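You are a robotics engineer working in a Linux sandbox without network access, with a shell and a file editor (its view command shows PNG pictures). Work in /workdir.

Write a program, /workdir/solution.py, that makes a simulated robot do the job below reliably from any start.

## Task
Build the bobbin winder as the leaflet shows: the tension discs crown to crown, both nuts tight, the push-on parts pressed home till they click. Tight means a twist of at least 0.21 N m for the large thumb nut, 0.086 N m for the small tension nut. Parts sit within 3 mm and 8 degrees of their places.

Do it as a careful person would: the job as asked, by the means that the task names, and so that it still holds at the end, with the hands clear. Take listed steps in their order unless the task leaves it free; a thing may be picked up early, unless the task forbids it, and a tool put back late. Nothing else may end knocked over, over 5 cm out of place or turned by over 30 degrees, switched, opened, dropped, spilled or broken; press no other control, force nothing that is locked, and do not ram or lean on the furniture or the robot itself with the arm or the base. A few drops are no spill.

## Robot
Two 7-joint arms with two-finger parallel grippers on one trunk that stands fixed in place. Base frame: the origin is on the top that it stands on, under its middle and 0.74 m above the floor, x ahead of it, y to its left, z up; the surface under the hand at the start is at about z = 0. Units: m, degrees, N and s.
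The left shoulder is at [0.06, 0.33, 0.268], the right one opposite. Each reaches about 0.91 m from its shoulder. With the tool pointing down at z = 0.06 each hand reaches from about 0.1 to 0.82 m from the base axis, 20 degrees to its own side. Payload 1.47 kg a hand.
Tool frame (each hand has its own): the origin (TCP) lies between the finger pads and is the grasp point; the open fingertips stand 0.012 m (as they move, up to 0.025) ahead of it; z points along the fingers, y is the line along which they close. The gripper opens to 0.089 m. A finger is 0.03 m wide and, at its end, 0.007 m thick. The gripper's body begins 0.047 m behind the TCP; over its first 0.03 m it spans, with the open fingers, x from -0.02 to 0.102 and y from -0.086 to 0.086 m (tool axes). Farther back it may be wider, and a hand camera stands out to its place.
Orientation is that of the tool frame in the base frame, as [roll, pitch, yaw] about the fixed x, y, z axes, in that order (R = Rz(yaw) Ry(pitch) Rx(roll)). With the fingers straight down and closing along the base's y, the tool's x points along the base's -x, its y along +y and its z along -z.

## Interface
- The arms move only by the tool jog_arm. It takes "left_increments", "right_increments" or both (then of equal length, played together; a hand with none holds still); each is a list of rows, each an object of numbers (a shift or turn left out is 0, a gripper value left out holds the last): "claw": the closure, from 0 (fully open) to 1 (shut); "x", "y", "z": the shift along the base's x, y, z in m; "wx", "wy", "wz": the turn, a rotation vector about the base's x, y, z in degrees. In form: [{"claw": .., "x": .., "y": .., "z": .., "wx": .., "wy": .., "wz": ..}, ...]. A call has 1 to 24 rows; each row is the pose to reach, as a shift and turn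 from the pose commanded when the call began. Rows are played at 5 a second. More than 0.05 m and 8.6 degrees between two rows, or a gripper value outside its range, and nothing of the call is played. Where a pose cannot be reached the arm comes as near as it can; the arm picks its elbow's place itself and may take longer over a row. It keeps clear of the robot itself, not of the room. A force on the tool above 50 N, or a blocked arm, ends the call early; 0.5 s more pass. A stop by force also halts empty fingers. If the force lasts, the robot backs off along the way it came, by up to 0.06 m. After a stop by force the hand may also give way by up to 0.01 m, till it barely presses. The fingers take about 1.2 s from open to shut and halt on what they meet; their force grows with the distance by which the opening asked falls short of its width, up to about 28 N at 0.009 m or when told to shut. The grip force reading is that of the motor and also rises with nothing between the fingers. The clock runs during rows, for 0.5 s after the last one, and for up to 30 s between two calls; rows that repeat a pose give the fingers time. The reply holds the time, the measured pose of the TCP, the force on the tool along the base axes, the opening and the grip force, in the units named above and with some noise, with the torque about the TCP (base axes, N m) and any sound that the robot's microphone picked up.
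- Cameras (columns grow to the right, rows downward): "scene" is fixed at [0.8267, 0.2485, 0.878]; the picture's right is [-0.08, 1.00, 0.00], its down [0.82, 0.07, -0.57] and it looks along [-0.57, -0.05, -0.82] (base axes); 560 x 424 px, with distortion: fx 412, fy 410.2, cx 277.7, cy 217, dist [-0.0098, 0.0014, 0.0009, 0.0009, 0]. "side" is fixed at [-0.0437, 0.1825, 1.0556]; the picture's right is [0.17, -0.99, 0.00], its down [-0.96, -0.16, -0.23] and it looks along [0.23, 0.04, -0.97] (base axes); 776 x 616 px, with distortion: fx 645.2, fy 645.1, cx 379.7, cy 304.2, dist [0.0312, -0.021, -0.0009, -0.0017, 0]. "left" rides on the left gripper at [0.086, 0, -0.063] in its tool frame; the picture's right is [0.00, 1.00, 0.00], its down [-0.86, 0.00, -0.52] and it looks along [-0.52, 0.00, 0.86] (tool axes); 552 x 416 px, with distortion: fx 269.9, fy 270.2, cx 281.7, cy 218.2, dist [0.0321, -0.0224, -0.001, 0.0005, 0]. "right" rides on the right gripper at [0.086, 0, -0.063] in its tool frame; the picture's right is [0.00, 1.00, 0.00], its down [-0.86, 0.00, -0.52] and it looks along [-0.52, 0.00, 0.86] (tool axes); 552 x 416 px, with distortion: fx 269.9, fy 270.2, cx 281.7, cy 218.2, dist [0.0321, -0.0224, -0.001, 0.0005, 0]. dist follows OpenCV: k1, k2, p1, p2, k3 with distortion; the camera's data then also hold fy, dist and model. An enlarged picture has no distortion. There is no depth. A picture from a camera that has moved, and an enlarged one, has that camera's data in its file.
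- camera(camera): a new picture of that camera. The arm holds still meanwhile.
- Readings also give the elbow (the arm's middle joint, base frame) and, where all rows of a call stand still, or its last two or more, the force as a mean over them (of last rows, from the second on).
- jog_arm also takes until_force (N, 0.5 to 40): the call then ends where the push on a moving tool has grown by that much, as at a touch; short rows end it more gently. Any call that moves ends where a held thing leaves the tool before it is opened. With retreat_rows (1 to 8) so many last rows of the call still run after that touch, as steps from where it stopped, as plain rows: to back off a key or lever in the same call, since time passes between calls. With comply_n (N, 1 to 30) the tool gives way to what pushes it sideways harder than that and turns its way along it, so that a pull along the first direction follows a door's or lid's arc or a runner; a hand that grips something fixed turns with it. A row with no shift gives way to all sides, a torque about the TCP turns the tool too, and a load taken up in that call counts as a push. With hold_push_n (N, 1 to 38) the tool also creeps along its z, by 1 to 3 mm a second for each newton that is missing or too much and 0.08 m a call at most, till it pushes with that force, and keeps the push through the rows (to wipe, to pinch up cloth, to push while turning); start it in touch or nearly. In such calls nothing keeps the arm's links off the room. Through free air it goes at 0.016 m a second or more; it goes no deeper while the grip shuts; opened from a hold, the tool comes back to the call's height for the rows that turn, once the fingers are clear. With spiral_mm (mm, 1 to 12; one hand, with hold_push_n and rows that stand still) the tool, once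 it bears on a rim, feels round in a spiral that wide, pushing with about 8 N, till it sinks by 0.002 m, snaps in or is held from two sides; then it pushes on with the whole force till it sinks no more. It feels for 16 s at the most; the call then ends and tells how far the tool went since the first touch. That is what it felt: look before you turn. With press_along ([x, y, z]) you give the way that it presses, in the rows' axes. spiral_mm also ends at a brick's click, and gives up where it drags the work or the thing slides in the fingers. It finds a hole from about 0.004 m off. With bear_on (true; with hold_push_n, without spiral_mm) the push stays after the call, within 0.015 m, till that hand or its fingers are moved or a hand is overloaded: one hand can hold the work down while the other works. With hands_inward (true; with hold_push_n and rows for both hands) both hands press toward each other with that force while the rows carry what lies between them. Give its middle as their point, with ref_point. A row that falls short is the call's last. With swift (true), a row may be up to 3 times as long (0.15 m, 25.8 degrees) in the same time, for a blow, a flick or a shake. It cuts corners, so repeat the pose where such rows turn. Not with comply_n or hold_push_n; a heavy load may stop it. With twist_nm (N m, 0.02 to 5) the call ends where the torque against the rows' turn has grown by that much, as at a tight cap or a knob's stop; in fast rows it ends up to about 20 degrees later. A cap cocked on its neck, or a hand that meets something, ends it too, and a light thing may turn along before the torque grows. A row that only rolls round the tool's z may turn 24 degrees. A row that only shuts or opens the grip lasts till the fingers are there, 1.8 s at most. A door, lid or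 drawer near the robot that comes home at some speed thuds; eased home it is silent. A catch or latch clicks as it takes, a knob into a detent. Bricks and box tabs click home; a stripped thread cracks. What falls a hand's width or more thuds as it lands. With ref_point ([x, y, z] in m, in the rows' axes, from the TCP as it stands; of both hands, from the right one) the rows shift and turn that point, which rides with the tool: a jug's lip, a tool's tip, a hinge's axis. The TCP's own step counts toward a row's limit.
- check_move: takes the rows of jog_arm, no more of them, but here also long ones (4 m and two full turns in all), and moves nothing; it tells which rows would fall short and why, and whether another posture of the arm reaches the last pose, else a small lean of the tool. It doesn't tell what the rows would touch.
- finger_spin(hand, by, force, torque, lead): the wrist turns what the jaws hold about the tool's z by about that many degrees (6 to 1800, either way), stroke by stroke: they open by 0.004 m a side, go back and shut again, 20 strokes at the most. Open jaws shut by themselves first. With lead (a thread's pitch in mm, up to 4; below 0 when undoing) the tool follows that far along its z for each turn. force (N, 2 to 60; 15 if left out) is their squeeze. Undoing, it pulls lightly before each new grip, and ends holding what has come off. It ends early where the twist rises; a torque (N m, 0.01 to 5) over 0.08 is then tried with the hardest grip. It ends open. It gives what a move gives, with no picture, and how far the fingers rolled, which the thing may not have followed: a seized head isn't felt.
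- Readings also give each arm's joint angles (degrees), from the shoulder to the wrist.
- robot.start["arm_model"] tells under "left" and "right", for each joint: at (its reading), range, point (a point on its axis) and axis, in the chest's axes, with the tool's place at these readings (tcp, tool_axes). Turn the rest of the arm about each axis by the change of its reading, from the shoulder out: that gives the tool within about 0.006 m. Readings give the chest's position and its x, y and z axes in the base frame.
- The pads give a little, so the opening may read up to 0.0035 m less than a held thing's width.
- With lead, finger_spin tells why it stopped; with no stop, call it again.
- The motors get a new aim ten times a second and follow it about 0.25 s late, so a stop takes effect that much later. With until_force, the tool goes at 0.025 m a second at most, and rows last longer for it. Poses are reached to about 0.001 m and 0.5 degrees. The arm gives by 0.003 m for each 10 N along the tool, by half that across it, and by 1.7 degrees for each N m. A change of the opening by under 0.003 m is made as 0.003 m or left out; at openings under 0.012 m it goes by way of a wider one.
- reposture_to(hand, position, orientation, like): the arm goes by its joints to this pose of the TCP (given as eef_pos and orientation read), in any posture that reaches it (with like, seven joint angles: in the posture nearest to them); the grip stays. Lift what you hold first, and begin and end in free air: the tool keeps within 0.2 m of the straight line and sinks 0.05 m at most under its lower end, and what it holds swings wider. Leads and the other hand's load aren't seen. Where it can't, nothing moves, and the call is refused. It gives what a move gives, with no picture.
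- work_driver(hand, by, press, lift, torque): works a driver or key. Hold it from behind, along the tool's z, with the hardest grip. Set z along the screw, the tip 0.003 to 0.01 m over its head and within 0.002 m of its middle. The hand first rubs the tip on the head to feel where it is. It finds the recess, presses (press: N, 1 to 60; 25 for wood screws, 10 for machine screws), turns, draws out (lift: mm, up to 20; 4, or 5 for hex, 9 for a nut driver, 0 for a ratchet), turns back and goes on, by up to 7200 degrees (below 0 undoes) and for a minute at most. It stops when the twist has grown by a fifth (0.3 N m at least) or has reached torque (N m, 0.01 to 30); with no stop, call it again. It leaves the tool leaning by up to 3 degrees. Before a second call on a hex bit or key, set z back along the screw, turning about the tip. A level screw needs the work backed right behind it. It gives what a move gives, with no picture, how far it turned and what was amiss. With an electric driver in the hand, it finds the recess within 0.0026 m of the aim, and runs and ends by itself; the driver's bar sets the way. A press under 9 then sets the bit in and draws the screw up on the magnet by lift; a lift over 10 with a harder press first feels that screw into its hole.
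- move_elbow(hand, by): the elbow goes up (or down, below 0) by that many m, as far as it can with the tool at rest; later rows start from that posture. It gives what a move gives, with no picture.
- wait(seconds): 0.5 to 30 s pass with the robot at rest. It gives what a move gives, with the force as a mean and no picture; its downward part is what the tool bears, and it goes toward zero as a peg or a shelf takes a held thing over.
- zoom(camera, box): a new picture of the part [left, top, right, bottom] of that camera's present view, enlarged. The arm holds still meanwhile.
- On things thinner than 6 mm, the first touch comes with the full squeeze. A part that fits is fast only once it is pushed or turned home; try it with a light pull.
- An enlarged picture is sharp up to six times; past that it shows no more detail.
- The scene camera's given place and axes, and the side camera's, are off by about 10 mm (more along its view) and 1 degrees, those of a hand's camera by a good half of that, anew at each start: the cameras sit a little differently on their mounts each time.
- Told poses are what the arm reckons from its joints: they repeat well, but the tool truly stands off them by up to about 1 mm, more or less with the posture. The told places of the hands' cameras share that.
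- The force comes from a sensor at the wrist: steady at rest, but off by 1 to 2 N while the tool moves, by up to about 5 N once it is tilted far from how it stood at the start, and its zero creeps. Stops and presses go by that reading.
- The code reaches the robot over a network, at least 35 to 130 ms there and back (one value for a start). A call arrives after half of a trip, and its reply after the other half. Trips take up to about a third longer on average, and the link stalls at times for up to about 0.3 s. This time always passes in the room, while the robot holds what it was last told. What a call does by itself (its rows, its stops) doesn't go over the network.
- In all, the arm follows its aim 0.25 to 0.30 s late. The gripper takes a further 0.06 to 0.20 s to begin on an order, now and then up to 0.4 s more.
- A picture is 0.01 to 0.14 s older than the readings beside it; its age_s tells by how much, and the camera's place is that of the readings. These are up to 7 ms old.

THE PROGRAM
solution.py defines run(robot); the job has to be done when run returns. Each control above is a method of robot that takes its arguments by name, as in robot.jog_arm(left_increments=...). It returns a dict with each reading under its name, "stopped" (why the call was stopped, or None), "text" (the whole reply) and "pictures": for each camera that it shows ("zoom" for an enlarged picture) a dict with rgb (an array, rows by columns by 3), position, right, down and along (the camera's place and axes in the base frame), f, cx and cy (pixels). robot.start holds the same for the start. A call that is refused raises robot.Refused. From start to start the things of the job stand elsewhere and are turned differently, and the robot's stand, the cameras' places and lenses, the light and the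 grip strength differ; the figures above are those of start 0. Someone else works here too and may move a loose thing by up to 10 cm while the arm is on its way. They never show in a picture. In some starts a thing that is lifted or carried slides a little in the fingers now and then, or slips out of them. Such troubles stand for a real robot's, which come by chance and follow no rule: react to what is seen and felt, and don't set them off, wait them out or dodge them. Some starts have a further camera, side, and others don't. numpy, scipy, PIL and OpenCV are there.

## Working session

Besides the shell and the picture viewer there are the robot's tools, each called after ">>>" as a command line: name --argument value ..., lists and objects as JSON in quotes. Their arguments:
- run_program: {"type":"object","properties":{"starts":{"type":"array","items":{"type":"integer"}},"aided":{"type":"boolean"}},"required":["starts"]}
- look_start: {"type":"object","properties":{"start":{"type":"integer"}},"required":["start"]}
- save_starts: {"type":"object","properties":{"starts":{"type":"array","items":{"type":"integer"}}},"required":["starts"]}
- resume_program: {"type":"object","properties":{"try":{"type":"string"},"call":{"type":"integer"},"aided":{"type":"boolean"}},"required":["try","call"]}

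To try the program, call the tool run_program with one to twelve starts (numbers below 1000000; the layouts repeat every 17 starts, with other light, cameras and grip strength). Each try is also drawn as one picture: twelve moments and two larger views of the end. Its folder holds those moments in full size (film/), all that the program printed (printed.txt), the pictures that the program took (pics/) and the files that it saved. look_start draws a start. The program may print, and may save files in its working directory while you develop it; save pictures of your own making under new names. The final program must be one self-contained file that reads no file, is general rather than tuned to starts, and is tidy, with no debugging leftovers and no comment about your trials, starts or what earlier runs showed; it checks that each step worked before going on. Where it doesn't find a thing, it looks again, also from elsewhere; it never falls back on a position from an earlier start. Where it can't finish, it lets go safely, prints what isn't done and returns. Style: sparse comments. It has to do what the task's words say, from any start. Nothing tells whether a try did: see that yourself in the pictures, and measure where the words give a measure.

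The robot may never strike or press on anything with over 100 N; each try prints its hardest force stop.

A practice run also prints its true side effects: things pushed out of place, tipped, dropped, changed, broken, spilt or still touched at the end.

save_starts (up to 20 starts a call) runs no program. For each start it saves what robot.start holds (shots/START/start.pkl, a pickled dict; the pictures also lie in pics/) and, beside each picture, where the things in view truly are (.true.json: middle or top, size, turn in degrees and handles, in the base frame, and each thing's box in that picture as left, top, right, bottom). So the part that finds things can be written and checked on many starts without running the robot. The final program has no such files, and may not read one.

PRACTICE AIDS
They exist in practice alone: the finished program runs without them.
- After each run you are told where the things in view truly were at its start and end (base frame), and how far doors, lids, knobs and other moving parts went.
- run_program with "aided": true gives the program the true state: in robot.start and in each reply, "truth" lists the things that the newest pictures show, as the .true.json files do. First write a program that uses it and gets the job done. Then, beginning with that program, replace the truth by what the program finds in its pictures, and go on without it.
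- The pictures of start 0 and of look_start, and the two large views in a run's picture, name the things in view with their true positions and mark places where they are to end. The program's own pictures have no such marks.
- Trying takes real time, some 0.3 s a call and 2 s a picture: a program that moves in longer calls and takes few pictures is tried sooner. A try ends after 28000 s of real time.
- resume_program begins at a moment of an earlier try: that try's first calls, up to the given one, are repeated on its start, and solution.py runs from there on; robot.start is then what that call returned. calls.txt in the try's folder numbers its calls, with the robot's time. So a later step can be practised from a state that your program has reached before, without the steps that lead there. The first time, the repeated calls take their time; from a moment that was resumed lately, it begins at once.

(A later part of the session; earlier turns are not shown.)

```bash
cd /workdir && cat src/30_kit.py src/60_job.py
```

```text
# ---------------------------------------------------------------- the kit

TOP = 12  # height of the plate and of the peg board
PLATE, BOARD = Slab(268.6, 122.6, TOP), Slab(157, 157, TOP)
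PEG_PITCH, PEG_SHOULDER = 55, 20
LEAFLET_WIDTH, LEAFLET_HEIGHT, LEAFLET_SLOPE = 420, 310, 60
SITES = {'axle': (-70, 0), 'pin': (-0.6, 0), 'post': (52, -32), 'guide hole': (52, 35), 'spool hole': (105, 12)}
CRANK_RADIUS, CRANK_FOOT = 45, 9.2


def ring(bore, radius, height, inner, outer):
    return Solid([(bore, inner), (bore + inner, 0), (radius - outer, 0), (radius, outer), (radius, height - outer),
                  (radius - outer, height), (bore + inner, height), (bore, height - inner)])


def stud(collar, shoulder, radius, height, chamfer):
    return Solid([(0, 0), (collar, 0), (collar, shoulder - 0.5), (collar - 0.5, shoulder), (radius, shoulder),
                  (radius, height - chamfer), (radius - chamfer, height), (0, height)])


def upside_down(solid):
    return Solid((solid.outline * [1, -1] + [0, solid.height])[::-1])


HOLE = Solid([(0, 0), (3.45, 0), (3.45, 0.02), (0, 0.02)])
SCREW = Solid([(0, 0), (4.5, 0), (4.5, 1), (3.7, 2), (0, 2)])
CRANK_PIN = Solid([(0, 0), (3, 0), (3, 16), (2, 17), (0, 17)])
FIXTURES = {'axle': stud(12, 6, 4, 44, 1.5), 'pin': stud(8, 4, 3, 17.5, 1), 'post': stud(7.5, 12, 3, 46, 1.3),
            'guide hole': HOLE, 'spool hole': HOLE}
SCREWS = [(u, v, 0) for u in (-124.2, 124.2) for v in (-51.1, 51.1)]
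DISC = Solid([(3.33, 0), (13, 0), (13, 1.5), (10, 2.63), (7, 3.45), (3.33, 4)])

BUSH = ring(4.25, 8, 24.3, 1, 1)
SPINDLE = Solid([(0, 0), (12.1, 0), (12.5, 0.4), (12.5, 1.4), (12, 1.9), (9, 1.9), (9, 20.9), (8, 21.9), (2.9, 21.9),
                 (2.9, 34.9), (1.9, 35.9), (0, 35.9)])
BOBBIN = Solid([(3.1, 0), (10.2, 0), (10.2, 1.2), (4.8, 1.2), (4.8, 10.3), (10.2, 10.3), (10.2, 11.5), (3.5, 11.5),
                (3.1, 11.1)])
WHEEL = Solid([(8.26, 1), (9.26, 0), (53.5, 0), (55, 1.5), (55, 7.7), (53.5, 9.2), (16, 9.2), (16, 21.6), (15.4, 22.2),
               (8.76, 22.2), (8.26, 21.7)])
THUMB_NUT = Solid([(4.3, 0), (9, 0), (9, 3), (14, 3), (14, 14.5), (13.5, 15), (4.9, 15), (4.3, 14.4)])
KNOB = Solid([(0, 0), (8.2, 0), (9, 0.8), (9, 17.5), (10.5, 23), (10.5, 30), (9.7, 32.4), (7.5, 34), (0, 34)])
GUIDE_POST = Solid([(0, 0), (2, 0), (3, 1), (3, 8), (7, 8), (7, 24), (4.2, 27), (4.2, 29), (7, 32), (7, 39.5),
                    (6.2, 41), (4.5, 42), (0, 42)])
SPOOL_PIN = Solid([(0, 0), (2, 0), (3, 1), (3, 8), (9, 8), (9, 15.2), (8.2, 16), (3.25, 16), (3.25, 85), (2.25, 86),
                   (0, 86)])
SPOOL = Solid([(3.7, 0), (13.5, 0), (13.5, 4.1), (10.5, 4.1), (12.5, 8), (12.5, 47.5), (10.5, 51.4), (13.5, 51.4),
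               (13.5, 55.5), (3.7, 55.5)])
STOPPER = Solid([(3.2, 0), (14, 0), (14, 2.3), (13.5, 2.8), (8, 2.8), (8, 12.3), (7.3, 13), (4, 13), (3.2, 12.2)])

# The jaws take a part by a width at a height, their tips that much deeper.
Hold = namedtuple('Hold', 'width height depth')

# The parts in the leaflet's order. Over the plate's top, a part's foot meets its host at entry and is home at seat.
Part = namedtuple('Part', 'solid tint holds host entry seat')
PARTS = {
    'bush': Part(BUSH, 'brass', [Hold(16, 17, 8)], 'axle', 44, 6),
    'spindle': Part(SPINDLE, 'steel', [Hold(18, 17, 10)], 'pin', 17.5, 4),
    'tyre': Part(ring(9.17, 14, 8, 1, 1.6), 'black', [Hold(28, 4, 3)], 'spindle', 25.9, 6),
    'bobbin': Part(BOBBIN, 'steel', [Hold(20.4, 6, 6)], 'spindle', 39.9, 26),
    'wheel': Part(WHEEL, 'red', [Hold(32, 17, 5.5)], 'bush', 30.3, 6),
    'washer': Part(ring(4.34, 12.5, 2.4, 0.6, 0.5), 'steel', [Hold(25, 1.2, 4)], 'axle', 44, 30.3),
    'large nut': Part(THUMB_NUT, 'brass', [Hold(28, 9, 5)], 'axle', 44, 32.7),
    'knob': Part(KNOB, 'wood', [Hold(21, 26, 8)], 'crank pin', 32.2, 15.2),
    'lower disc': Part(DISC, 'steel', [Hold(26, 0.8, 4)], 'post', 46, 12),
    'upper disc': Part(upside_down(DISC), 'steel', [Hold(26, 3.2, 4)], 'post', 46, 16),
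    'spring': Part(ring(4.8, 6.3, 14.2, 0.5, 0.5), 'black', [Hold(12.6, 9, 6)], 'post', 46, 20),
    'small nut': Part(ring(3.3, 10.4, 12, 0.6, 0.5), 'black', [Hold(20.8, 7, 4.5)], 'post', 46, 34),
    'guide post': Part(GUIDE_POST, 'white', [Hold(14, 35, 16)], 'guide hole', 0, -8),
    'spool pin': Part(SPOOL_PIN, 'steel', [Hold(6.5, 44, 16)], 'spool hole', 0, -8),
    'felt': Part(ring(3.9, 16, 4, 0.7, 0.5), 'red', [Hold(32, 2, 4)], 'spool pin', 78, 8),
    'spool': Part(SPOOL, 'green', [Hold(27, 52, 12)], 'spool pin', 78, 12),
    'stopper': Part(STOPPER, 'blue', [Hold(16, 9, 4.5), Hold(28, 1.4, 4)], 'spool pin', 78, 67.5)}
REVERSIBLE = ('bush', 'tyre', 'bobbin', 'washer', 'spring', 'small nut', 'felt', 'spool')
PUSH_ON = ('tyre', 'knob', 'guide post', 'spool pin', 'stopper')
NUTS = {'large nut': (1.25, 0.21), 'small nut': (1.0, 0.086)}  # pitch and least twist in N m

# Ranges of log(red / green), log(blue / green) and log(green).
TINTS = {'brass': ((0, 0.9), (-4, -0.6), (0, 9)), 'wood': ((0.2, 0.6), (-0.85, -0.35), (3.6, 9)),
         'red': ((0.55, 4), (-0.6, 0.3), (0, 9)), 'green': ((-4, -0.2), (-0.5, 0.2), (0, 9)),
         'blue': ((-4, 0), (0.25, 4), (0, 9)), 'black': ((-0.3, 0.35), (-0.35, 0.25), (0, 3.9)),
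         'steel': ((-0.2, 0.4), (-0.35, 0.2), (3.5, 9)), 'white': ((-0.2, 0.3), (-0.3, 0.2), (3.8, 9))}


def tint_share(colours, tint):
    light = np.log(colours.reshape(-1, 3) + 10)
    hues, (low, high) = np.c_[light[:, ::2] - light[:, 1:2], light[:, 1]], np.transpose(TINTS[tint])
    return ((hues > low) & (hues < high)).all(1).sum() / max(len(hues), 1)


def on_plate(plate, site, height=0):
    return plate @ frame((*SITES[site], height))


def plate_bodies(plate):
    return ([(PLATE, plate)] + [(solid, on_plate(plate, site)) for site, solid in FIXTURES.items()]
            + [(SCREW, plate @ frame(at)) for at in SCREWS])


def blocks_of(solid, pose):
    """Upright cylinders that fill a body."""
    levels = np.unique(solid.outline[:, 1])
    radii = [np.flatnonzero(solid.mask[int((a + b) / 2 / solid.GRAIN) + 4]).max(initial=0) * solid.GRAIN + 0.3
             for a, b in zip(levels, levels[1:])]
    runs = []
    for low, high, radius in zip(levels, levels[1:], radii):
        if runs and abs(radius - runs[-1][2]) < 2.5:
            runs[-1] = (runs[-1][0], high, max(radius, runs[-1][2]))
        else:
            runs.append((low, high, radius))
    return [cylinder(pose @ frame(low * Z), radius, high - low) for low, high, radius in runs]


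def bodies_of(name, pose):
    pin = [(CRANK_PIN, pose @ frame((CRANK_RADIUS, 0, CRANK_FOOT)))] if name == 'wheel' else []
    return [(PARTS[name].solid, pose), *pin]


def skin_of(solid):
    """Small spheres over the outside of a body."""
    return np.array([(r * np.cos(angle), r * np.sin(angle), z, 1) for r, z in solid.outline
                     for angle in np.linspace(0, 2 * np.pi, int(np.clip(r, 8, 24)), False)])


# ---------------------------------------------------------------- building

class Job(Picker):
    """Puts the parts on, one after the other."""

    def __init__(self, robot):
        super().__init__(robot)
        self.fast, self.misses = set(), 0

    def host_of(self, name):
        """The body that a part goes onto, with its pose on the plate."""
        host = PARTS[name].host
        if host == 'crank pin':
            return bodies_of('wheel', self.built['wheel'])[1]
        return (FIXTURES[host], on_plate(np.eye(4), host)) if host in FIXTURES else (PARTS[host].solid, self.built[host])

    def home(self, name):
        """A part's place on the plate."""
        host = self.host_of(name)[1]
        return host @ frame((PARTS[name].seat - host[2, 3]) * Z)

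    def assembly(self, hand):
        parts = [body for name, pose in self.built.items() for body in bodies_of(name, hand.plate @ pose)]
        return plate_bodies(hand.plate)[1:] + parts

    def goal_of(self, name):
        part, home = PARTS[name], self.plate @ self.home(name)
        rise = max(part.entry + 28, CARRY_HEIGHT - TOP) - part.seat
        lifts = (0,) if name in NUTS else np.arange(0, min(part.entry - part.seat - 4, 37), 2)
        return Goal(home[None] if name == 'wheel' else spun(home), rise, lifts, () if name in NUTS else LEANS)

    def measure_home(self, hand, name):
        """Sees where the part in the hand has to go: by its host, or else by all that stands round it."""
        part, home, (solid, host) = PARTS[name], hand.plate @ self.home(name), self.host_of(name)
        host, tip = hand.plate @ host, apply(home, (part.entry - part.seat - 6 * (solid is not HOLE)) * Z)
        view = self.zoom(hand, tip, 34)
        held = bodies_of(name, view.tool @ hand.grip)
        others = [body for body in self.assembly(hand) if not np.allclose(body[1], host)] + held

        def host_at(x):
            if part.host == 'spool pin':
                return shifted(host, np.r_[0, 0, 0, np.degrees([-x[1], x[0], 0]) / solid.height])
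            return moved(host, (*x, 0))

        x = fit(lambda x: [(view, solid, host_at(x))], [0, 0], [1.5, 1.5], [2, 1.2, 0.7, 0.4, 0.3], others)
        share, length = view.support(solid, host_at(x), others)
        #L log('HOME', name, x, '%.2f %.0f' % (share, length))
        if share > 0.45 and length > 15:
            return host_at(x) @ inverse(host) @ home
        view = self.zoom(hand, tip, 140)
        bodies = self.assembly(hand)
        x = fit(lambda x: [(view, solid, moved(pose, x)) for solid, pose in bodies], np.zeros(3), [1, 1, 0.4], [1.5, 1, 0.7], held)
        #L log('HOME wide', x)
        return moved(home, x)

    def tool_for(self, hand, pose):
        """The tool's pose that brings the held part to a pose with the least turn."""
        now = hand.aim @ hand.grip
        if hand.held != 'wheel':
            pose = frame(place_of(pose), np.degrees(np.cross(axis_of(now), axis_of(pose)))) @ moved(now, -place_of(now))
        return pose @ inverse(hand.grip)

    def carry(self, hand, name):
        """Brings the held part over its host; returns how far above its seat the fingers have to let it go."""
        for _ in range(3):
            option = self.reach(self.place_options(hand, name, hand.grip, hand.held_width, self.goal_of(name)))
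            if option is None:
                break
            if not self.measure_grip(hand):
                return option.tag[1]
        self.set_down(hand, map(self.bench_goal, self.rests(name)))
        raise Trouble(f'the {name} cannot be put on as it was held')

    def put_on(self, hand, name):
        part, lift = PARTS[name], self.carry(hand, name)
        entry, snaps = part.entry - part.seat, self.snaps
        home = moved(self.measure_home(hand, name), apply(frame(turn=137 * self.misses * Z), 1.1 * bool(self.misses) * X))
        target = self.tool_for(hand, home)
        pushed = name in PUSH_ON and lift == 0

        def limit(height):
            if name in NUTS:
                return 7
            return 15 if height > entry - 1.2 else 38 if pushed else 30 if height > 1.5 else 5

        floor = entry - 4 if name in NUTS else lift if lift else -14 if name == 'spool pin' else -2.5
        self.jog(hand, moved(target, (entry + 6) * axis_of(home)))
        height = self.ease(hand, target, home, floor, limit, 3, entry - 3)
        #L log('EASED', name, 'h %.2f' % height, 'entry', entry, 'lift', lift, 'snaps', self.snaps - snaps)
        if height > entry - (0.7 if name in NUTS else 3):
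            self.misses += 1
            raise Trouble(f'the {name} would not go on')
        self.built[name] = self.home(name)
        if self.snaps > snaps:
            self.fast.add(name)
        if name in NUTS:
            self.screw_down(hand, name)
        self.let_go(hand, hand.width)
        self.sort_out()

    def screw_down(self, hand, name):
        """Spins a nut down its thread, then turns it on with the hardest grip while feeling the twist."""
        pitch, least = NUTS[name]
        hand.empty()
        for _ in range(5):
            reply = self.call('finger_spin', hand=hand.side, by=1800, force=15, torque=1.3 * least, lead=pitch)
            hand.aim = hand.pose
            if reply['stopped'] or hand.pose[2, 3] < self.tool_height(hand, name, 0) - 3:
                break
        if not self.can_jog(hand, hand.aim @ frame(turn=45 * Z)):
            self.jog(hand, hand.aim @ frame(turn=-45 * Z))
        self.call('wait', seconds=1)
        rest, twists = hand.torque[2], [0]
        self.jog(hand, hand.aim, 0, dwell=2)
        while len(twists) < 20 and max(twists) < 1.45 * least:
            self.jog(hand, hand.aim @ frame(turn=2.2 * Z), dwell=2)
            twists.append(hand.torque[2] - rest)
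        #L log('TWISTS', name, np.array(twists), 'over seat %.1f' % (hand.pose[2, 3] - self.tool_height(hand, name, 0)))
        if max(twists) > 1.2 * least:
            self.fast.add(name)

    def tool_height(self, hand, name, gap):
        """The height of a hand that holds a part from above, this far over its seat."""
        hold = PARTS[name].holds[0]
        return (hand.plate @ self.home(name))[2, 3] + gap + hold.height - hold.depth + tip_reach(hold.width)

    def stand_over(self, name, tips, width, rise):
        """Brings a hand over a part on its host; returns it and its pose with the fingertips that far above the seat."""
        options = []
        for hand in self.ready_hands():
            at = apply(hand.plate @ self.home(name), tips * Z) + tip_reach(width) * Z
            options += self.options(hand, [moved(downward(yaw), at) for yaw in YAWS], width, rise, hand is not self.busy,
                                    near=(name, PARTS[name].host), held=('unseen',))
        option = self.reach(sorted(options, key=lambda option: option.cost))
        if option is None:
            raise Trouble(f'no hand gets over the {name}')
        self.set_jaws(option.hand, width)
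        return option.hand, option.pose

    def press(self, name, gap):
        """Presses a part home from above with the fingertips."""
        solid, snaps = PARTS[name].solid, self.snaps
        bore = solid.outline[:, 0].min()
        hand, target = self.stand_over(name, solid.height, bore + min(bore + 2, solid.radius - 2) if bore else 0, gap + 45)
        self.jog(hand, raised(target, gap + 7))
        tips = frame(apply(target, tip_reach(hand.width) * Z))
        height = self.ease(hand, target, tips, -3, lambda height: 40 if name in PUSH_ON else 30 if height > 1.5 else 8, 0, gap + 2)
        #L log('PRESSED', name, 'h %.2f' % height, 'snaps', self.snaps - snaps)
        if self.snaps > snaps:
            self.fast.add(name)
        self.withdraw(hand)
        self.set_jaws(hand, 2 * solid.radius + 10)

    def screw_again(self, name, gap):
        hold = PARTS[name].holds[0]
        hand, target = self.stand_over(name, gap + hold.height - hold.depth, hold.width + 8, 45)
        if self.jog(hand, target, step=4, until_force=4):
            raise Trouble(f'the fingers do not get round the {name}')
        self.screw_down(hand, name)
        self.let_go(hand, hand.width)

    def seen_on_host(self, hand, view, name):
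        """The pose on its host that suits a picture of the part best, as a change from its place, and how well."""
        part, home = PARTS[name], hand.plate @ self.home(name)
        others = [(solid, pose) for solid, pose in self.assembly(hand) if solid is not part.solid]

        def share(x, slack=0.6):
            return view.support(part.solid, shifted(home, np.array(x, float)), others, slack)[0]

        def fitted(starts):
            x = fit(lambda x: [(view, part.solid, shifted(home, x))], max(starts, key=share), [0.4, 0.4, 1, 3, 3, 1],
                    [1.2, 0.7, 0.4], others)
            return x, share(x, 0.25)

        tilts = np.arange(-6, 6.1, 1.2) if name == 'spool pin' else [0]
        x, score = fitted([(0, 0, z, a, b, 0) for z in (0, 1) for a in tilts for b in tilts])
        if score < 0.6:
            tilts = (-12, 0, 12) if part.solid.height < part.solid.radius else [0]
            higher = fitted([(*z * axis_of(home), a, b, 0) for z in np.arange(1, part.entry - part.seat + 2)
                             for a in tilts for b in tilts])
            x, score = higher if higher[1] > score + 0.12 else (x, score)
        #L log('CHECK', name, x, '%.2f' % score)
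        return x, score

    def check_seat(self, name):
        """Sees how far a part stands above its seat, from other sides if need be."""
        part, hand, crowding = PARTS[name], self.busy, 0
        span, way = 22 + 1.1 * size_of(name), part.entry - part.seat
        middle = middle_of(name, self.plate @ self.home(name))
        near = norm((place_of(hand.pose) - middle)[:2]) < 40 and hand.pose[2, 3] < middle[2] + 150
        for count in range(0 if near else 1, 4):
            if count == 0:
                view = self.zoom(hand, middle, span)
            else:
                hand, view = self.look(self.ready_hands(), middle + way / 2 * Z, 150 + way, span + way,
                                       yaw_costs=crowding, skip=(name, part.host))
                if view is None:
                    break
            crowding = crowding + 5 * np.cos(np.radians(YAWS - heading(view.eye - middle)) / 2) ** 4
            x, score = self.seen_on_host(hand, view, name)
            if score > 0.5:
                if name == 'spool pin':
                    self.built[name] = inverse(hand.plate) @ shifted(hand.plate @ self.home(name), x * [0, 0, 0, 1, 1, 0])
                return x[2]
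        del self.built[name]
        self.fast.discard(name)
        self.last_seen[name] = middle
        self.sort_out()
        raise Trouble(f'the {name} is not in its place')

    def secure(self, name):
        """Tells whether a part is home and fast, and works at it if it is not."""
        gap = self.check_seat(name)
        if gap < 2.5 and name in self.fast or gap < 1.5 and name not in (*PUSH_ON, *NUTS):
            return True
        (self.screw_again if name in NUTS else self.press)(name, gap)
        return False

    def find_crank(self):
        centre = apply(self.plate @ self.built['wheel'], 15 * Z)
        hand, view = self.look(self.ready_hands(), centre, 200, 135, skip=('axle', *self.built))
        if view is None:
            raise Trouble('the crank pin cannot be seen')
        self.built['wheel'] = inverse(hand.plate) @ self.turned_to_pin(view, hand.plate @ self.built['wheel'])
        self.sort_out()

    def back_off(self, name):
        """Clears the hand after a mishap; a part that was lost over its host may have fallen onto it."""
        hand = self.busy
        if hand.held:
            return self.withdraw(hand)
        self.let_go(hand, max(hand.width, PARTS[name].holds[-1].width + 3))

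    def build(self, name):
        """Keeps at a part till it is seen to be home."""
        self.misses, trouble = 0, f'the {name} does not come home'
        for _ in range(12):
            try:
                if name in self.built:
                    if self.secure(name):
                        return
                    continue
                if not self.busy.held:
                    if name == 'knob':
                        self.find_crank()
                    self.fetch(name, self.goal_of(name))
                try:
                    self.put_on(self.busy, name)
                except Trouble:
                    if not self.busy.held and norm((self.last_seen[name] - place_of(self.plate @ self.home(name)))[:2]) < 25:
                        self.built[name] = self.home(name)
                    raise
            except Trouble as mishap:
                trouble = str(mishap)
                #L print('MISHAP', TR['t'], trouble)
                self.back_off(name)
        raise Impasse(trouble)

    def leave(self):
        """Puts down whatever is still held and takes the hands up."""
        for hand in self.hands:
            if hand.held:
                self.withdraw(hand)
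                self.set_down(hand, map(self.bench_goal, self.rests(hand.held)))
        if self.built:
            self.look([self.busy], apply(self.plate, 30 * Z), 340, 260, skip=PARTS)


def run(robot):
    job, done = Job(robot), []
    #L TR['job'] = job
    try:
        job.survey()
        #L log('LOOSE', {n: round(g.score) for n, g in job.loose.items()})
        for name in PARTS:
            #L TR['tag'] = name; log('=====', name, TR['t'], time.process_time())
            job.build(name)
            done.append(name)
        print('The bobbin winder is built.')
    except (Trouble, Impasse) as reason:
        print(f'Stopped: {reason}. Not done:', ', '.join(name for name in PARTS if name not in done))
    try:
        job.leave()
    except (Trouble, Impasse) as reason:
        print(f'The hands could not be cleared: {reason}.')
```

```bash
cd /workdir && cat src/45_parts.py src/50_pick.py
```

```text
Guess = namedtuple('Guess', 'score share pose')
LYING = ('knob', 'guide post', 'spring')
SURE = 30


def best(guesses):
    return max(guesses.values(), key=lambda guess: guess.score)


def where(guesses):
    name = max(guesses, key=lambda name: guesses[name].score)
    return middle_of(name, guesses[name].pose)


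def middle_of(name, pose):
    return apply(pose, PARTS[name].solid.middle)


def size_of(name):
    return max(2 * PARTS[name].solid.radius, PARTS[name].solid.height)


def swung(name, pose, x):
    """A part's pose, moved by x[:3] and turned about its middle by x[3:]."""
    middle = PARTS[name].solid.middle
    return shifted(pose @ frame(middle), x) @ frame(-middle)


def crowned(view, pose):
    """From -1, for a disc's flat face with its even shade, to 1 for the highlights of a crown."""
    angles = np.radians(np.arange(0, 360, 10))
    rings = np.multiply.outer([6, 8.5, 11], np.c_[np.cos(angles), np.sin(angles), 0 * angles]) + 3 * Z
    light = np.log(view.sample(view.project(apply(pose, rings))) + 10)
    unrest = np.median(norm(light - np.roll(light, 3, 1))) * np.median(norm(light[0] - light[2]))
    return np.clip(np.log(unrest / 0.085 + 1e-6), -1, 1)


class Store(Bench):
    """Keeps track of the loose parts."""

    def __init__(self, robot):
        super().__init__(robot)
        self.sightings, self.loose, self.built = [], {}, {}

    def pose_of(self, name):
        return self.plate @ self.built[name] if name in self.built else self.loose.get(name, (None,))[-1]

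    def sure_of(self, name):
        return name in self.loose and self.loose[name].score > SURE

    def known(self):
        return [name for name in PARTS if name in self.built or self.sure_of(name)]

    def unbuilt(self):
        return [name for name in PARTS if name not in self.built and all(hand.held != name for hand in self.hands)]

    def support_under(self, point):
        """What a thing at this place rests on, and how high that is."""
        if 'wheel' in self.known() and 17 < norm((point - place_of(self.pose_of('wheel')))[:2]) < WHEEL.radius:
            return 'wheel', self.pose_of('wheel')[2, 3] + CRANK_FOOT
        for name, slab, pose in (('plate', PLATE, self.plate), ('board', BOARD, self.board)):
            if pose is not None and (abs(apply(inverse(pose), point)) < slab.half)[:2].all():
                return name, TOP
        return 'bench', 0

    def spots(self, view):
        """Places on the bench at which the picture shows something."""
        spots = []
        for pixel in round_spots(view, 7 * view.scale_at(view.on_level(view.size / 2, 0))):
            levels = [self.support_under(view.on_level(pixel, z + 8))[1] for z in (27, 11, 0)]
            spots.append(view.on_level(pixel, 8 + next(level for level, z in zip(levels, (25, 8, 0)) if level >= z)))
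        spots = np.reshape(spots, (-1, 3))
        return spots[self.in_view(view, spots) & self.on_bench(spots)]

    def stances(self, name, spot, any_stance):
        """Poses in which a part may rest near this spot, and how far it may be off them."""
        solid, (support, level) = PARTS[name].solid, self.support_under(spot)
        on_board, poses = support == 'board', []
        for pose in solid.stances:
            if pose[2, 2] > 0.99 or (pose[2, 2] < -0.99 and any_stance and 'disc' not in name and name not in REVERSIBLE):
                poses.append(pose)
            elif abs(pose[2, 2]) < 0.99 and (any_stance or name in LYING):
                poses += [frame(turn=yaw * Z) @ pose for yaw in range(0, 360, 12 if solid.height > 30 else 20)]
        if on_board and name == 'spool pin':
            poses.append(frame(-12 * Z))
        if (on_board or any_stance) and solid.height < solid.radius < 20:
            poses += [frame(3 * Z, yaw * Z) @ frame(turn=22 * Y) for yaw in range(0, 360, 60)]
        loose = on_board or any_stance
        return [raised(pose, level + 4 * on_board) for pose in poses], [3, 3, 0.4 + 2.6 * loose] + [1 + 5 * loose] * 2 + [10]

    def appraise(self, view, name, pose, sigma):
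        """Fits a part to the picture and tells how well it explains what is seen."""
        solid = PARTS[name].solid
        pose = view.slide(solid, pose, 4)[1]
        x = fit(lambda x: [(view, solid, swung(name, pose, x))], np.zeros(6), sigma, [2, 1.2, 0.7, 0.4])
        pose = swung(name, pose, x)
        share, length = view.support(solid, pose)
        if length < 40:
            return Guess(0, 0, pose)
        tint = min(1, tint_share(view.colours_in(solid, pose), PARTS[name].tint) / 0.25)
        score = (length * (share - 0.3) - ((x / sigma)[2:5] ** 2).sum()) * (0.2 + 0.8 * tint)
        if name in ('lower disc', 'upper disc', 'washer'):
            score *= min(1, 1 + 0.5 * crowned(view, pose) * (1 if name == 'lower disc' else -1))
        return Guess(score, share * tint, pose)

    def recognise(self, view, spot, names, any_stance=False):
        """What the thing at this spot may be, as a guess for each name."""
        pixel, tries = view.project(spot), []
        patch = cv2.getRectSubPix(view.smooth, (int(36 * view.scale_at(spot)),) * 2, tuple(pixel))[::3, ::3]
        for name in names:
            solid = PARTS[name].solid
            if tint_share(patch, PARTS[name].tint) > 0.01:
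                poses, sigma = self.stances(name, spot, any_stance)
                middles = [middle_of(name, pose) for pose in poses]
                slid = [view.slide(solid, moved(pose, view.on_level(pixel, middle[2]) - middle), min(26, 6 + size_of(name) / 2))
                        for pose, middle in zip(poses, middles)]
                tries += [(score, name, pose, sigma) for score, pose in sorted(slid, key=lambda s: -s[0])[:2 + any_stance]]
        tries.sort(key=lambda entry: -entry[0])
        guesses = {}
        for score, name, pose, sigma in tries[:8 + 4 * any_stance]:
            if score > max(8, 0.4 * tries[0][0]):
                guess = self.appraise(view, name, pose, sigma)
                if guess.share > 0.4 and guess.score > guesses.get(name, (12,))[0]:
                    guesses[name] = guess._replace(pose=self.put_down(view, name, guess.pose)[0])
        #L log('   seen', spot.round(), [(n, round(g.score), round(g.share, 2), round(tilt_of(g.pose)), middle_of(n, g.pose).round(1).tolist()) for n, g in sorted(guesses.items(), key=lambda e: -e[1].score)[:3]])
        return guesses

    def put_down(self, view, name, pose):
        """A part's pose, put down on its support if the picture allows that, and whether it does."""
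        middle = middle_of(name, pose)
        stance = min(PARTS[name].solid.stances, key=lambda stance: abs(tilt_of(stance) - tilt_of(pose)))
        stance = frame(turn=heading(axis_of(pose)) * Z) @ (np.eye(4) if pose[2, 2] > 0.9 else stance)
        (support, level), rest = self.support_under(middle), middle_of(name, stance)
        levels, slack = [level], max(1, norm(view.eye - middle) / 130)
        if support == 'board':
            pegged = view.on_level(view.project(middle), PEG_SHOULDER + rest[2]) * [1, 1, 0] + 16 * Z
            on_peg = distances(self.things['pegs'], np.r_[pegged, 0]) < -3.5 and abs(pose[2, 2]) > 0.9
            levels = [level, TOP - 8] if name == 'spool pin' else [PEG_SHOULDER] if on_peg else [level, PEG_SHOULDER]
        z = rest[2] + min(levels, key=lambda level: abs(level + rest[2] - middle[2]))
        if angle_between(axis_of(stance), axis_of(pose)) < 7 * slack and abs(z - middle[2]) < 3 * slack:
            return moved(stance, view.on_level(view.project(middle), z) - rest), True
        return pose, False

    def forget(self, point, radius):
        self.sightings = [guesses for guesses in self.sightings if norm(where(guesses) - point) > radius]
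        self.sort_out()

    def note(self, guesses):
        """Adds a sighting, unless a better one of the same thing is at hand."""
        if guesses and all(best(old).score < best(guesses).score for old in self.sightings
                           if norm(where(old) - where(guesses)) < 14):
            self.forget(where(guesses), 14)
            self.sightings.append(guesses)
            self.sort_out()

    def sort_out(self):
        """Gives each name to one of the things seen, so that the scores add up to the most."""
        names = self.unbuilt()
        scores = np.array([[guesses.get(name, (0,))[0] for name in names] for guesses in self.sightings])
        scores = scores.reshape(len(self.sightings), len(names))
        self.loose = {names[k]: self.sightings[i][names[k]] for i, k in zip(*linear_sum_assignment(scores, True))
                      if scores[i, k] > 0}
        for name in PARTS:
            pose = self.pose_of(name)
            self.things[name] = [] if pose is None else [block for body in bodies_of(name, pose) for block in blocks_of(*body)]

    def taken(self, points):
        """How near these points come to something that is known."""
        blocks = [block for name in (*self.known(), 'axle', 'pin', 'post') for block in self.things[name]]
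        marks = apply(self.plate, [*SCREWS, (*SITES['guide hole'], 0), (*SITES['spool hole'], 0),
                                   *(PLATE.half * [[1, 1, 0], [1, -1, 0], [-1, 1, 0], [-1, -1, 0]])])
        return min(distances(blocks, np.c_[points, np.zeros(len(points))]).min(), norm(marks[:, None] - points).min() - 4)

    def scan(self, point, any_stance, wanted=None, yaw_costs=0):
        """Looks at the bench round a point and closer at all that is new there; returns the picture.

        A wanted part is also looked for right next to the things that are known."""
        hand, view = self.look(self.ready_hands(), point, 340, 300, yaw_costs=yaw_costs)
        if view is None:
            return None
        if self.board is None or view.shows(place_of(self.board), -60):
            self.find_board(view)
        for guesses in list(self.sightings):
            name = max(guesses, key=lambda name: guesses[name].score)
            if (self.in_view(view, where(guesses)[None])[0]
                    and view.support(PARTS[name].solid, guesses[name].pose, slack=2)[0] < 0.3):
                self.forget(where(guesses), 1)
        closer = None
        for spot in self.spots(view):
            pixel = view.project(spot)
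            new = self.taken(np.linspace(view.on_level(pixel, 0), view.on_level(pixel, 90), 40)) > 3
            if new or (wanted and not self.sure_of(wanted) and norm(spot - point) < 120):
                if closer is None or norm(closer.project(spot) - closer.size / 2) > 60 + 50 * (not new):
                    closer = self.zoom(hand, spot, 80)
                guesses = self.recognise(closer, spot, self.unbuilt() if new else [wanted], any_stance)
                if new or (guesses and self.taken(where(guesses)[None]) > 1):
                    self.note(guesses)
        return view

    def search(self, names, around, any_stance=False):
        """Looks over the bench, outward from a point, till these parts are found."""
        grid = np.mgrid[-480:481:20, -340:301:20, 8:9].reshape(3, -1).T
        unseen = apply(self.room, grid)
        unseen = unseen[self.on_bench(unseen)]
        for _ in range(16):
            if all(self.sure_of(name) for name in names) or not len(unseen):
                break
            worth = np.exp(-(norm(unseen - around) / 150) ** 1.5)
            apart = norm(unseen[:, None] - unseen)
            point = unseen[(np.exp(-(apart / 120) ** 2) @ worth).argmax()]
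            view = self.scan(point, any_stance)
            seen = norm(unseen - point) < (70 if view is None else 30)
            unseen = unseen[~(seen if view is None else seen | self.in_view(view, unseen))]

    def find(self, name):
        """Looks for a part where it was last seen, from several sides, and then all over the bench."""
        around, crowding = self.last_seen.get(name, place_of(self.board if self.board is not None else self.plate)), 0
        around = np.r_[around[:2], 8]
        for count in range(4):
            if count == 2:
                self.search([name], around, True)
            if self.sure_of(name):
                return
            view = self.scan(around, True, name if count else None, crowding)
            if view is not None:
                crowding = crowding + 5 * np.cos(np.radians(YAWS - heading(view.eye - around)) / 2) ** 4
        if name not in self.loose:
            raise Impasse(f'the {name} was not found')

    def survey(self):
        hand = self.find_plate()
        self.find_leaflet(hand)
        for each in (hand, self.other(hand)):
            self.calibrate(each)
        if not self.ready_hands():
            raise Impasse('neither hand camera could be lined up with the base plate')
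        self.set_plate(self.ready_hands()[0].plate)
        self.scan(apply(self.plate, (PLATE.half[0] + 100, 0, 0)), False)
        self.search(PARTS, place_of(self.plate))
        self.things['unseen'] = [box(frame(), (-900, -900, 0), (900, 900, 56))]

    def inspect(self, hand, name):
        """Measures a loose part from close by."""
        solid, spot = PARTS[name].solid, middle_of(name, self.loose[name].pose)
        view = self.zoom(hand, spot, 22 + 1.1 * size_of(name))
        guesses = self.recognise(view, spot, self.unbuilt(), name in self.last_seen or tilt_of(self.loose[name].pose) > 30)
        self.forget(spot, 14)
        self.note(guesses)
        if name not in guesses or self.loose.get(name) is not guesses[name] or guesses[name].score < 0.7 * SURE:
            self.last_seen[name] = spot
            raise Trouble(f'the {name} is not where it was')
        pose, resting = self.put_down(view, name, guesses[name].pose)
        if resting:
            x = fit(lambda x: [(view, solid, swung(name, pose, x))], np.zeros(6), [1, 1, 0.02, 0.02, 0.02, 4], [0.7, 0.4, 0.3])
            pose = swung(name, pose, x)
        guesses[name] = guesses[name]._replace(pose=self.turned_to_pin(view, pose) if name == 'wheel' else pose)
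        self.sort_out()

    def turned_to_pin(self, view, pose):
        """The wheel's pose, turned about its axis to where the picture shows the crank pin."""
        def pin(angle):
            return bodies_of('wheel', pose @ frame(turn=angle * Z))[1]

        wheel = [(WHEEL, pose)]
        angle = max(np.arange(0, 360, 1.5), key=lambda angle: np.prod(view.support(*pin(angle), wheel, 0.7)))
        angle = fit(lambda x: [(view, *pin(x[0]))], [angle], [2], [1.2, 0.7], wheel)[0]
        #L log('   crank', angle, view.support(*pin(angle), wheel, 0.4))
        return pose @ frame(turn=angle * Z)


# ---------------------------------------------------------------- taking and putting down

CARRY_HEIGHT = 68
LEANS = tuple(sign * lean for lean in (0, 12, 20, 26, 35, 45, 55, 63, 70) for sign in (1, -1))

# A held part is to come down by rise to any of the poses, and may be let go above it by any of the lifts.
Goal = namedtuple('Goal', 'poses rise lifts leans')


def squared(pose):
    """The same axis and foot, with x in the upright plane through the axis."""
    return frame(place_of(pose), heading(axis_of(pose)) * Z) @ frame(turn=tilt_of(pose) * Y)


def reversed_pose(name, pose):
    return pose @ frame(PARTS[name].solid.height * Z, 180 * X)


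def spun(pose):
    return np.array([pose @ frame(turn=spin * Z) for spin in YAWS])


def standing(solid, tilt):
    """A body tilted like this, with its middle over the origin and its lowest point on the level."""
    pose = frame(turn=tilt * Y) @ frame(-solid.middle)
    return raised(pose, -apply(pose, solid.outline @ [X, Z])[:, 2].min())


class Picker(Store):
    """Takes loose parts so that they can be brought to a goal, by way of the bench if need be."""

    def grasps(self, name, pose, hold, leans):
        """Tool poses that take a part across its axis with the fingertips clear of its support, and their costs."""
        contact, skin = apply(pose, hold.height * Z), apply(pose, skin_of(PARTS[name].solid)[:, :3])
        headroom = contact[2] - self.support_under(middle_of(name, pose))[1] - 0.7
        tools, costs = [], []
        for yaw in YAWS:
            square = squared(pose) @ downward(yaw)
            plumb = 5 * round(np.degrees(np.arctan2(-square[2, 0], -square[2, 2])) / 5)
            for tilt in {0, *(plumb + lean for lean in leans)}:
                tool = square @ frame(turn=tilt * Y)
                lean, roll, down = -tool[2, :3]
                room = headroom - abs(roll) * (hold.width / 2 + 7)
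                least = np.clip(FINGER_HALF_WIDTH - min(room, hold.depth + 12 * abs(lean)) / (2 * abs(lean) + 1e-6), 0, 10)
                for aside in {np.sign(lean) * least, -10 * np.sign(tilt), 10 * np.sign(tilt)} if down > 0.3 > abs(roll) else ():
                    depth = min(hold.depth, (room - FINGER_HALF_WIDTH * abs(lean) + aside * lean) / down)
                    at = moved(tool, contact - apply(tool, (aside, 0, tip_reach(hold.width) - depth)))
                    x, y, z = apply(inverse(at), skin).T
                    wider = (abs(y) > hold.width / 2 + 0.5) & (abs(x) < FINGER_HALF_WIDTH + 1) & (z < tip_reach(hold.width) + 0.5)
                    if depth > min(2.5, headroom - 0.3) and not wider.any():
                        tools.append(at)
                        costs.append(abs(tilt) / 25 + 2 * lean ** 2 + 12 * abs(roll) + 4 / max(depth, 1) + abs(aside) / 8)
        return tools, costs

    def place_options(self, hand, name, grip, width, goal):
        """Ways to bring a part, gripped like this, to a goal; each is tagged with the part's pose and the lift."""
        tools, held = goal.poses @ inverse(grip), (name, 'unseen')
        lifts = np.full(len(tools), np.inf)
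        for lift in goal.lifts:
            index = np.flatnonzero(lifts == np.inf)
            room = np.minimum(*(self.hand_room(raised(tools[index], lift), width + more, held=held) for more in (1.5, 7)))
            lifts[index[room > 0.7]] = lift
        index = np.flatnonzero(lifts < np.inf)
        poses, tools, lifts = goal.poses[index], tools[index], lifts[index]
        return [option._replace(tag=(poses[option.tag], lifts[option.tag])) for option in self.options(
            hand, raised(tools, lifts), width + 7, goal.rise - lifts, 0.3 * lifts, held=held)]

    def plan(self, name, pose, goal):
        """Ways to take a part from which it can be brought to a goal; each is tagged with the part's pose and the hold."""
        part, plans, onward, cheapest = PARTS[name], [], {}, np.inf
        near = (name, self.support_under(middle_of(name, pose))[0])
        rise = max(CARRY_HEIGHT, part.solid.height * abs(pose[2, 2]) + 25 - part.holds[0].height + part.holds[0].depth)
        for leans in ((), goal.leans)[:1 + bool(goal.leans)]:
            picks = []
            for way_up in [pose, reversed_pose(name, pose)] if name in REVERSIBLE else [pose]:
                for hold in part.holds[:None if leans else 1]:
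                    tools, costs = self.grasps(name, way_up, hold, leans)
                    picks += [pick._replace(tag=(way_up, hold), cost=pick.cost + 0.5 * (hand is not self.busy))
                              for hand in self.ready_hands()
                              for pick in self.options(hand, tools, hold.width + 11, rise, costs, near, ('unseen',))]
            for pick in sorted(picks, key=lambda pick: pick.cost):
                if pick.cost > cheapest + 1:
                    break
                grip = inverse(pick.pose) @ pick.tag[0]
                key = (pick.hand.side, *np.round(np.r_[place_of(grip) / 2, 12 * grip[:3, 0 if name == 'wheel' else 2]]))
                if key not in onward:
                    onward[key] = self.place_options(pick.hand, name, grip, pick.tag[1].width, goal)[:1]
                for place in onward[key]:
                    plans.append(pick._replace(cost=pick.cost + place.cost))
                    cheapest = min(cheapest, plans[-1].cost)
            if cheapest < 13:
                break
        return sorted(plans, key=lambda plan: plan.cost)

    def pick(self, name, goal):
        """Takes a loose part; returns the hand, or None if no grasp leads to the goal."""
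        for count in range(4):
            option = self.reach(self.plan(name, self.loose[name].pose, goal))
            if option is None:
                return None
            hand, (planned, hold) = option.hand, option.tag
            self.set_jaws(hand, hold.width + 11)
            self.inspect(hand, name)
            pose = self.loose[name].pose
            pose = reversed_pose(name, pose) if name in REVERSIBLE and axis_of(pose) @ axis_of(planned) < 0 else pose
            before, after = (apply(each, hold.height * Z) for each in (planned, pose))
            turn = turn_between(planned, pose) if name == 'wheel' else np.degrees(np.cross(axis_of(planned), axis_of(pose)))
            #L log('PICK', name, hand.side, 'cost %.1f' % option.cost, 'lean %.0f' % (180 - tilt_of(option.pose)), 'off', after - before, turn, 'grip', place_of(inverse(option.pose) @ planned))
            if axis_of(pose) @ axis_of(planned) > 0 and max(norm(after - before) / 3, abs(after - before)[2], norm(turn) / 4) < 1 + count / 3:
                self.grasp(hand, name, pose, hold, frame(after, turn) @ frame(-before) @ option.pose)
                return hand
        raise Trouble(f'the {name} could not be measured')

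    def grasp(self, hand, name, pose, hold, target):
        tips = apply(target, finger_spheres(hold.width)[-4:, :3])[:, 2].min() - 0.5
        top = apply(pose, skin_of(PARTS[name].solid)[:, :3])[:, 2].max()
        advance = (tip_reach(hold.width) - tip_reach(hand.width)) * -target[2, 2]
        close_to_support = tips < self.support_under(middle_of(name, pose))[1] + 1.5
        self.jog(hand, raised(target, max(top + 8 - tips, 10)))
        if (self.jog(hand, raised(target, 3), step=4, until_force=4)
                or self.jog(hand, raised(target, -(advance + 2) * close_to_support), step=1, until_force=3)):
            self.jog(hand, raised(hand.aim, advance + 0.4))
        elif close_to_support:
            self.jog(hand, target)
        if hand.pose[2, 3] < target[2, 3] + 2.5:
            self.jog(hand, hand.aim, 0, dwell=2)
        self.forget(middle_of(name, pose), 5)
        self.last_seen[name] = middle_of(name, pose)
        if not hold.width - 4 < hand.width < hold.width + 2:
            raise Trouble(f'the fingers missed the {name}')
        grip = inverse(hand.pose) @ pose
        contact = apply(grip, hold.height * Z)
        square = np.degrees(np.cross(axis_of(grip), unit(axis_of(grip) * [1, 0, 1])))
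        hand.held, hand.held_width = name, hand.width
        self.set_grip(hand, frame(contact * [1, 0, 1], square) @ frame(-contact) @ grip)
        self.sort_out()
        self.measure_grip(hand, resting=True)
        self.jog(hand, raised(hand.aim, 6), step=3)
        self.withdraw(hand)

    def set_grip(self, hand, grip):
        hand.grip, hand.load = grip, carried(grip[None], skin_of(PARTS[hand.held].solid))[0]

    def measure_grip(self, hand, resting=False):
        """Sees how the part sits between the fingers; tells whether it has slid.

        One picture hardly tells a shift along the fingers from one across them. While the part still rests its depth
        is known, and what a free fit makes of it then is taken off the later ones."""
        name, solid = hand.held, PARTS[hand.held].solid
        view = self.zoom(hand, middle_of(name, hand.pose @ hand.grip), 22 + size_of(name))

        def bodies(x):
            return [(view, *body) for body in bodies_of(name, view.tool @ swung(name, hand.grip, x))]

        def share(x, slack=0.25):
            return view.support(*bodies(x)[0][1:], slack=slack)[0]

        reaches, depth_free = [2, 1.2, 0.7, 0.4, 0.3], [3, 0.5, 3, 0.7, 6, 2]
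        firm = fit(bodies, np.zeros(6), [1.5, 0.5, 0.15, 0.7, 3, 2], reaches)
        free = fit(bodies, firm, depth_free, reaches[2:])
        if not resting:
            rough = max(((x, 0, z, 0, tilt, 0) for x in np.arange(-7.5, 8, 1.5) for z in (-4, 0, 4) for tilt in range(-18, 19, 9)),
                        key=lambda x: share(x, 0.9))
            other = fit(bodies, rough, depth_free, reaches)
            free = other if share(other) > share(free) + 0.08 else free
        slid = not resting and (abs(free - hand.misread)[[0, 2, 4]] > [1.5, 0.9, 3]).any()
        #L log('GRIP', name, 'rest' if resting else 'SLID' if slid else '', 'firm', firm, '%.2f' % share(firm), 'free', free - hand.misread, '%.2f' % share(free)); truth_grip(hand)
        if resting:
            hand.misread = (free - firm) * [1, 0, 1, 0, 1, 0]
        self.set_grip(hand, swung(name, hand.grip, free - hand.misread if slid else firm))
        return slid

    def let_go(self, hand, width):
        hand.empty()
        self.set_jaws(hand, width + 8)
        self.withdraw(hand)

    def free_spot(self):
        """A place on the bench with room round it, within easy reach of the hands."""
        grid = apply(self.room, np.mgrid[-400:401:20, -280:141:20, 0:1].reshape(3, -1).T)
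        room = distances(self.blocks(('bench', 'unseen')), np.c_[raised(frame(), 6)[:3, 3] + grid, np.zeros(len(grid))])
        stretch = np.mean([((norm(grid - hand.foot) - 420) / 160) ** 2 for hand in self.ready_hands()], 0)
        return grid[(12 * np.exp(-room / 35) + stretch + norm(grid - place_of(self.plate)) / 300).argmin()]

    def rests(self, name):
        """Poses in which a part may be let go on a free spot, grouped by tilt, the more upright first."""
        solid, spot = PARTS[name].solid, self.free_spot()
        tilts = [tilt_of(stance) for stance in solid.stances]
        if tilts[0] < 1:
            tipping = np.degrees(np.arctan2(solid.outline[solid.outline[:, 1] < 0.1, 0].max(), solid.middle[2]))
            tilts += [share * tipping for share in (0.4, 0.8) if tipping > 40]
        return [[frame(spot, yaw * Z) @ standing(solid, tilt) for yaw in YAWS[::3][:None if tilt > 1 else 1]]
                for tilt in sorted(tilts)]

    def bench_goal(self, poses):
        return Goal(np.concatenate([spun(pose) for pose in poses]), CARRY_HEIGHT, (0, 2, 4), LEANS)

    def set_down(self, hand, goals):
        """Puts the held part on the bench, at the first of the goals that the hand can get to."""
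        name = hand.held
        for goal in goals:
            option = self.reach(self.place_options(hand, name, hand.grip, hand.held_width, goal))
            if option is not None:
                self.jog(hand, raised(option.pose, 8))
                self.jog(hand, raised(option.pose, -1.5 * (option.tag[1] == 0)), step=1.5, until_force=3)
                self.last_seen[name] = middle_of(name, hand.pose @ hand.grip)
                return self.let_go(hand, hand.width + 4)
        raise Impasse(f'the {name} can be neither put on nor put down')

    def rearrange(self, name, goal):
        """Moves a part to a free spot, more upright than it is or at least so that it can go to its goal."""
        tilt = tilt_of(self.loose[name].pose)
        tilt = min(tilt, 180 - tilt) if name in REVERSIBLE else tilt
        for poses in self.rests(name):
            if tilt_of(poses[0]) > tilt - 20:
                poses = [pose for pose in poses if tilt_of(pose) < tilt + 35 and self.plan(name, pose, goal)]
            hand = self.pick(name, self.bench_goal(poses)) if poses else None
            if hand is not None:
                #L log('REARRANGE', name, tilt, '->', tilt_of(poses[0]), place_of(poses[0]))
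                return self.set_down(hand, [self.bench_goal(each) for each in (poses, *self.rests(name))])
        raise Trouble(f'the {name} is out of reach')

    def fetch(self, name, goal):
        """Gets a part into a hand so that it can go to its goal, and returns the hand."""
        for count in range(5):
            if not self.sure_of(name):
                self.find(name)
            hand = self.pick(name, goal)
            if hand is not None:
                return hand
            if count == 0:
                hand, _ = self.look(self.ready_hands(), middle_of(name, self.loose[name].pose), 170, 200, skip=(name,))
                if hand is not None:
                    self.inspect(hand, name)
            else:
                self.rearrange(name, goal)
        raise Trouble(f'the {name} is out of reach')
```

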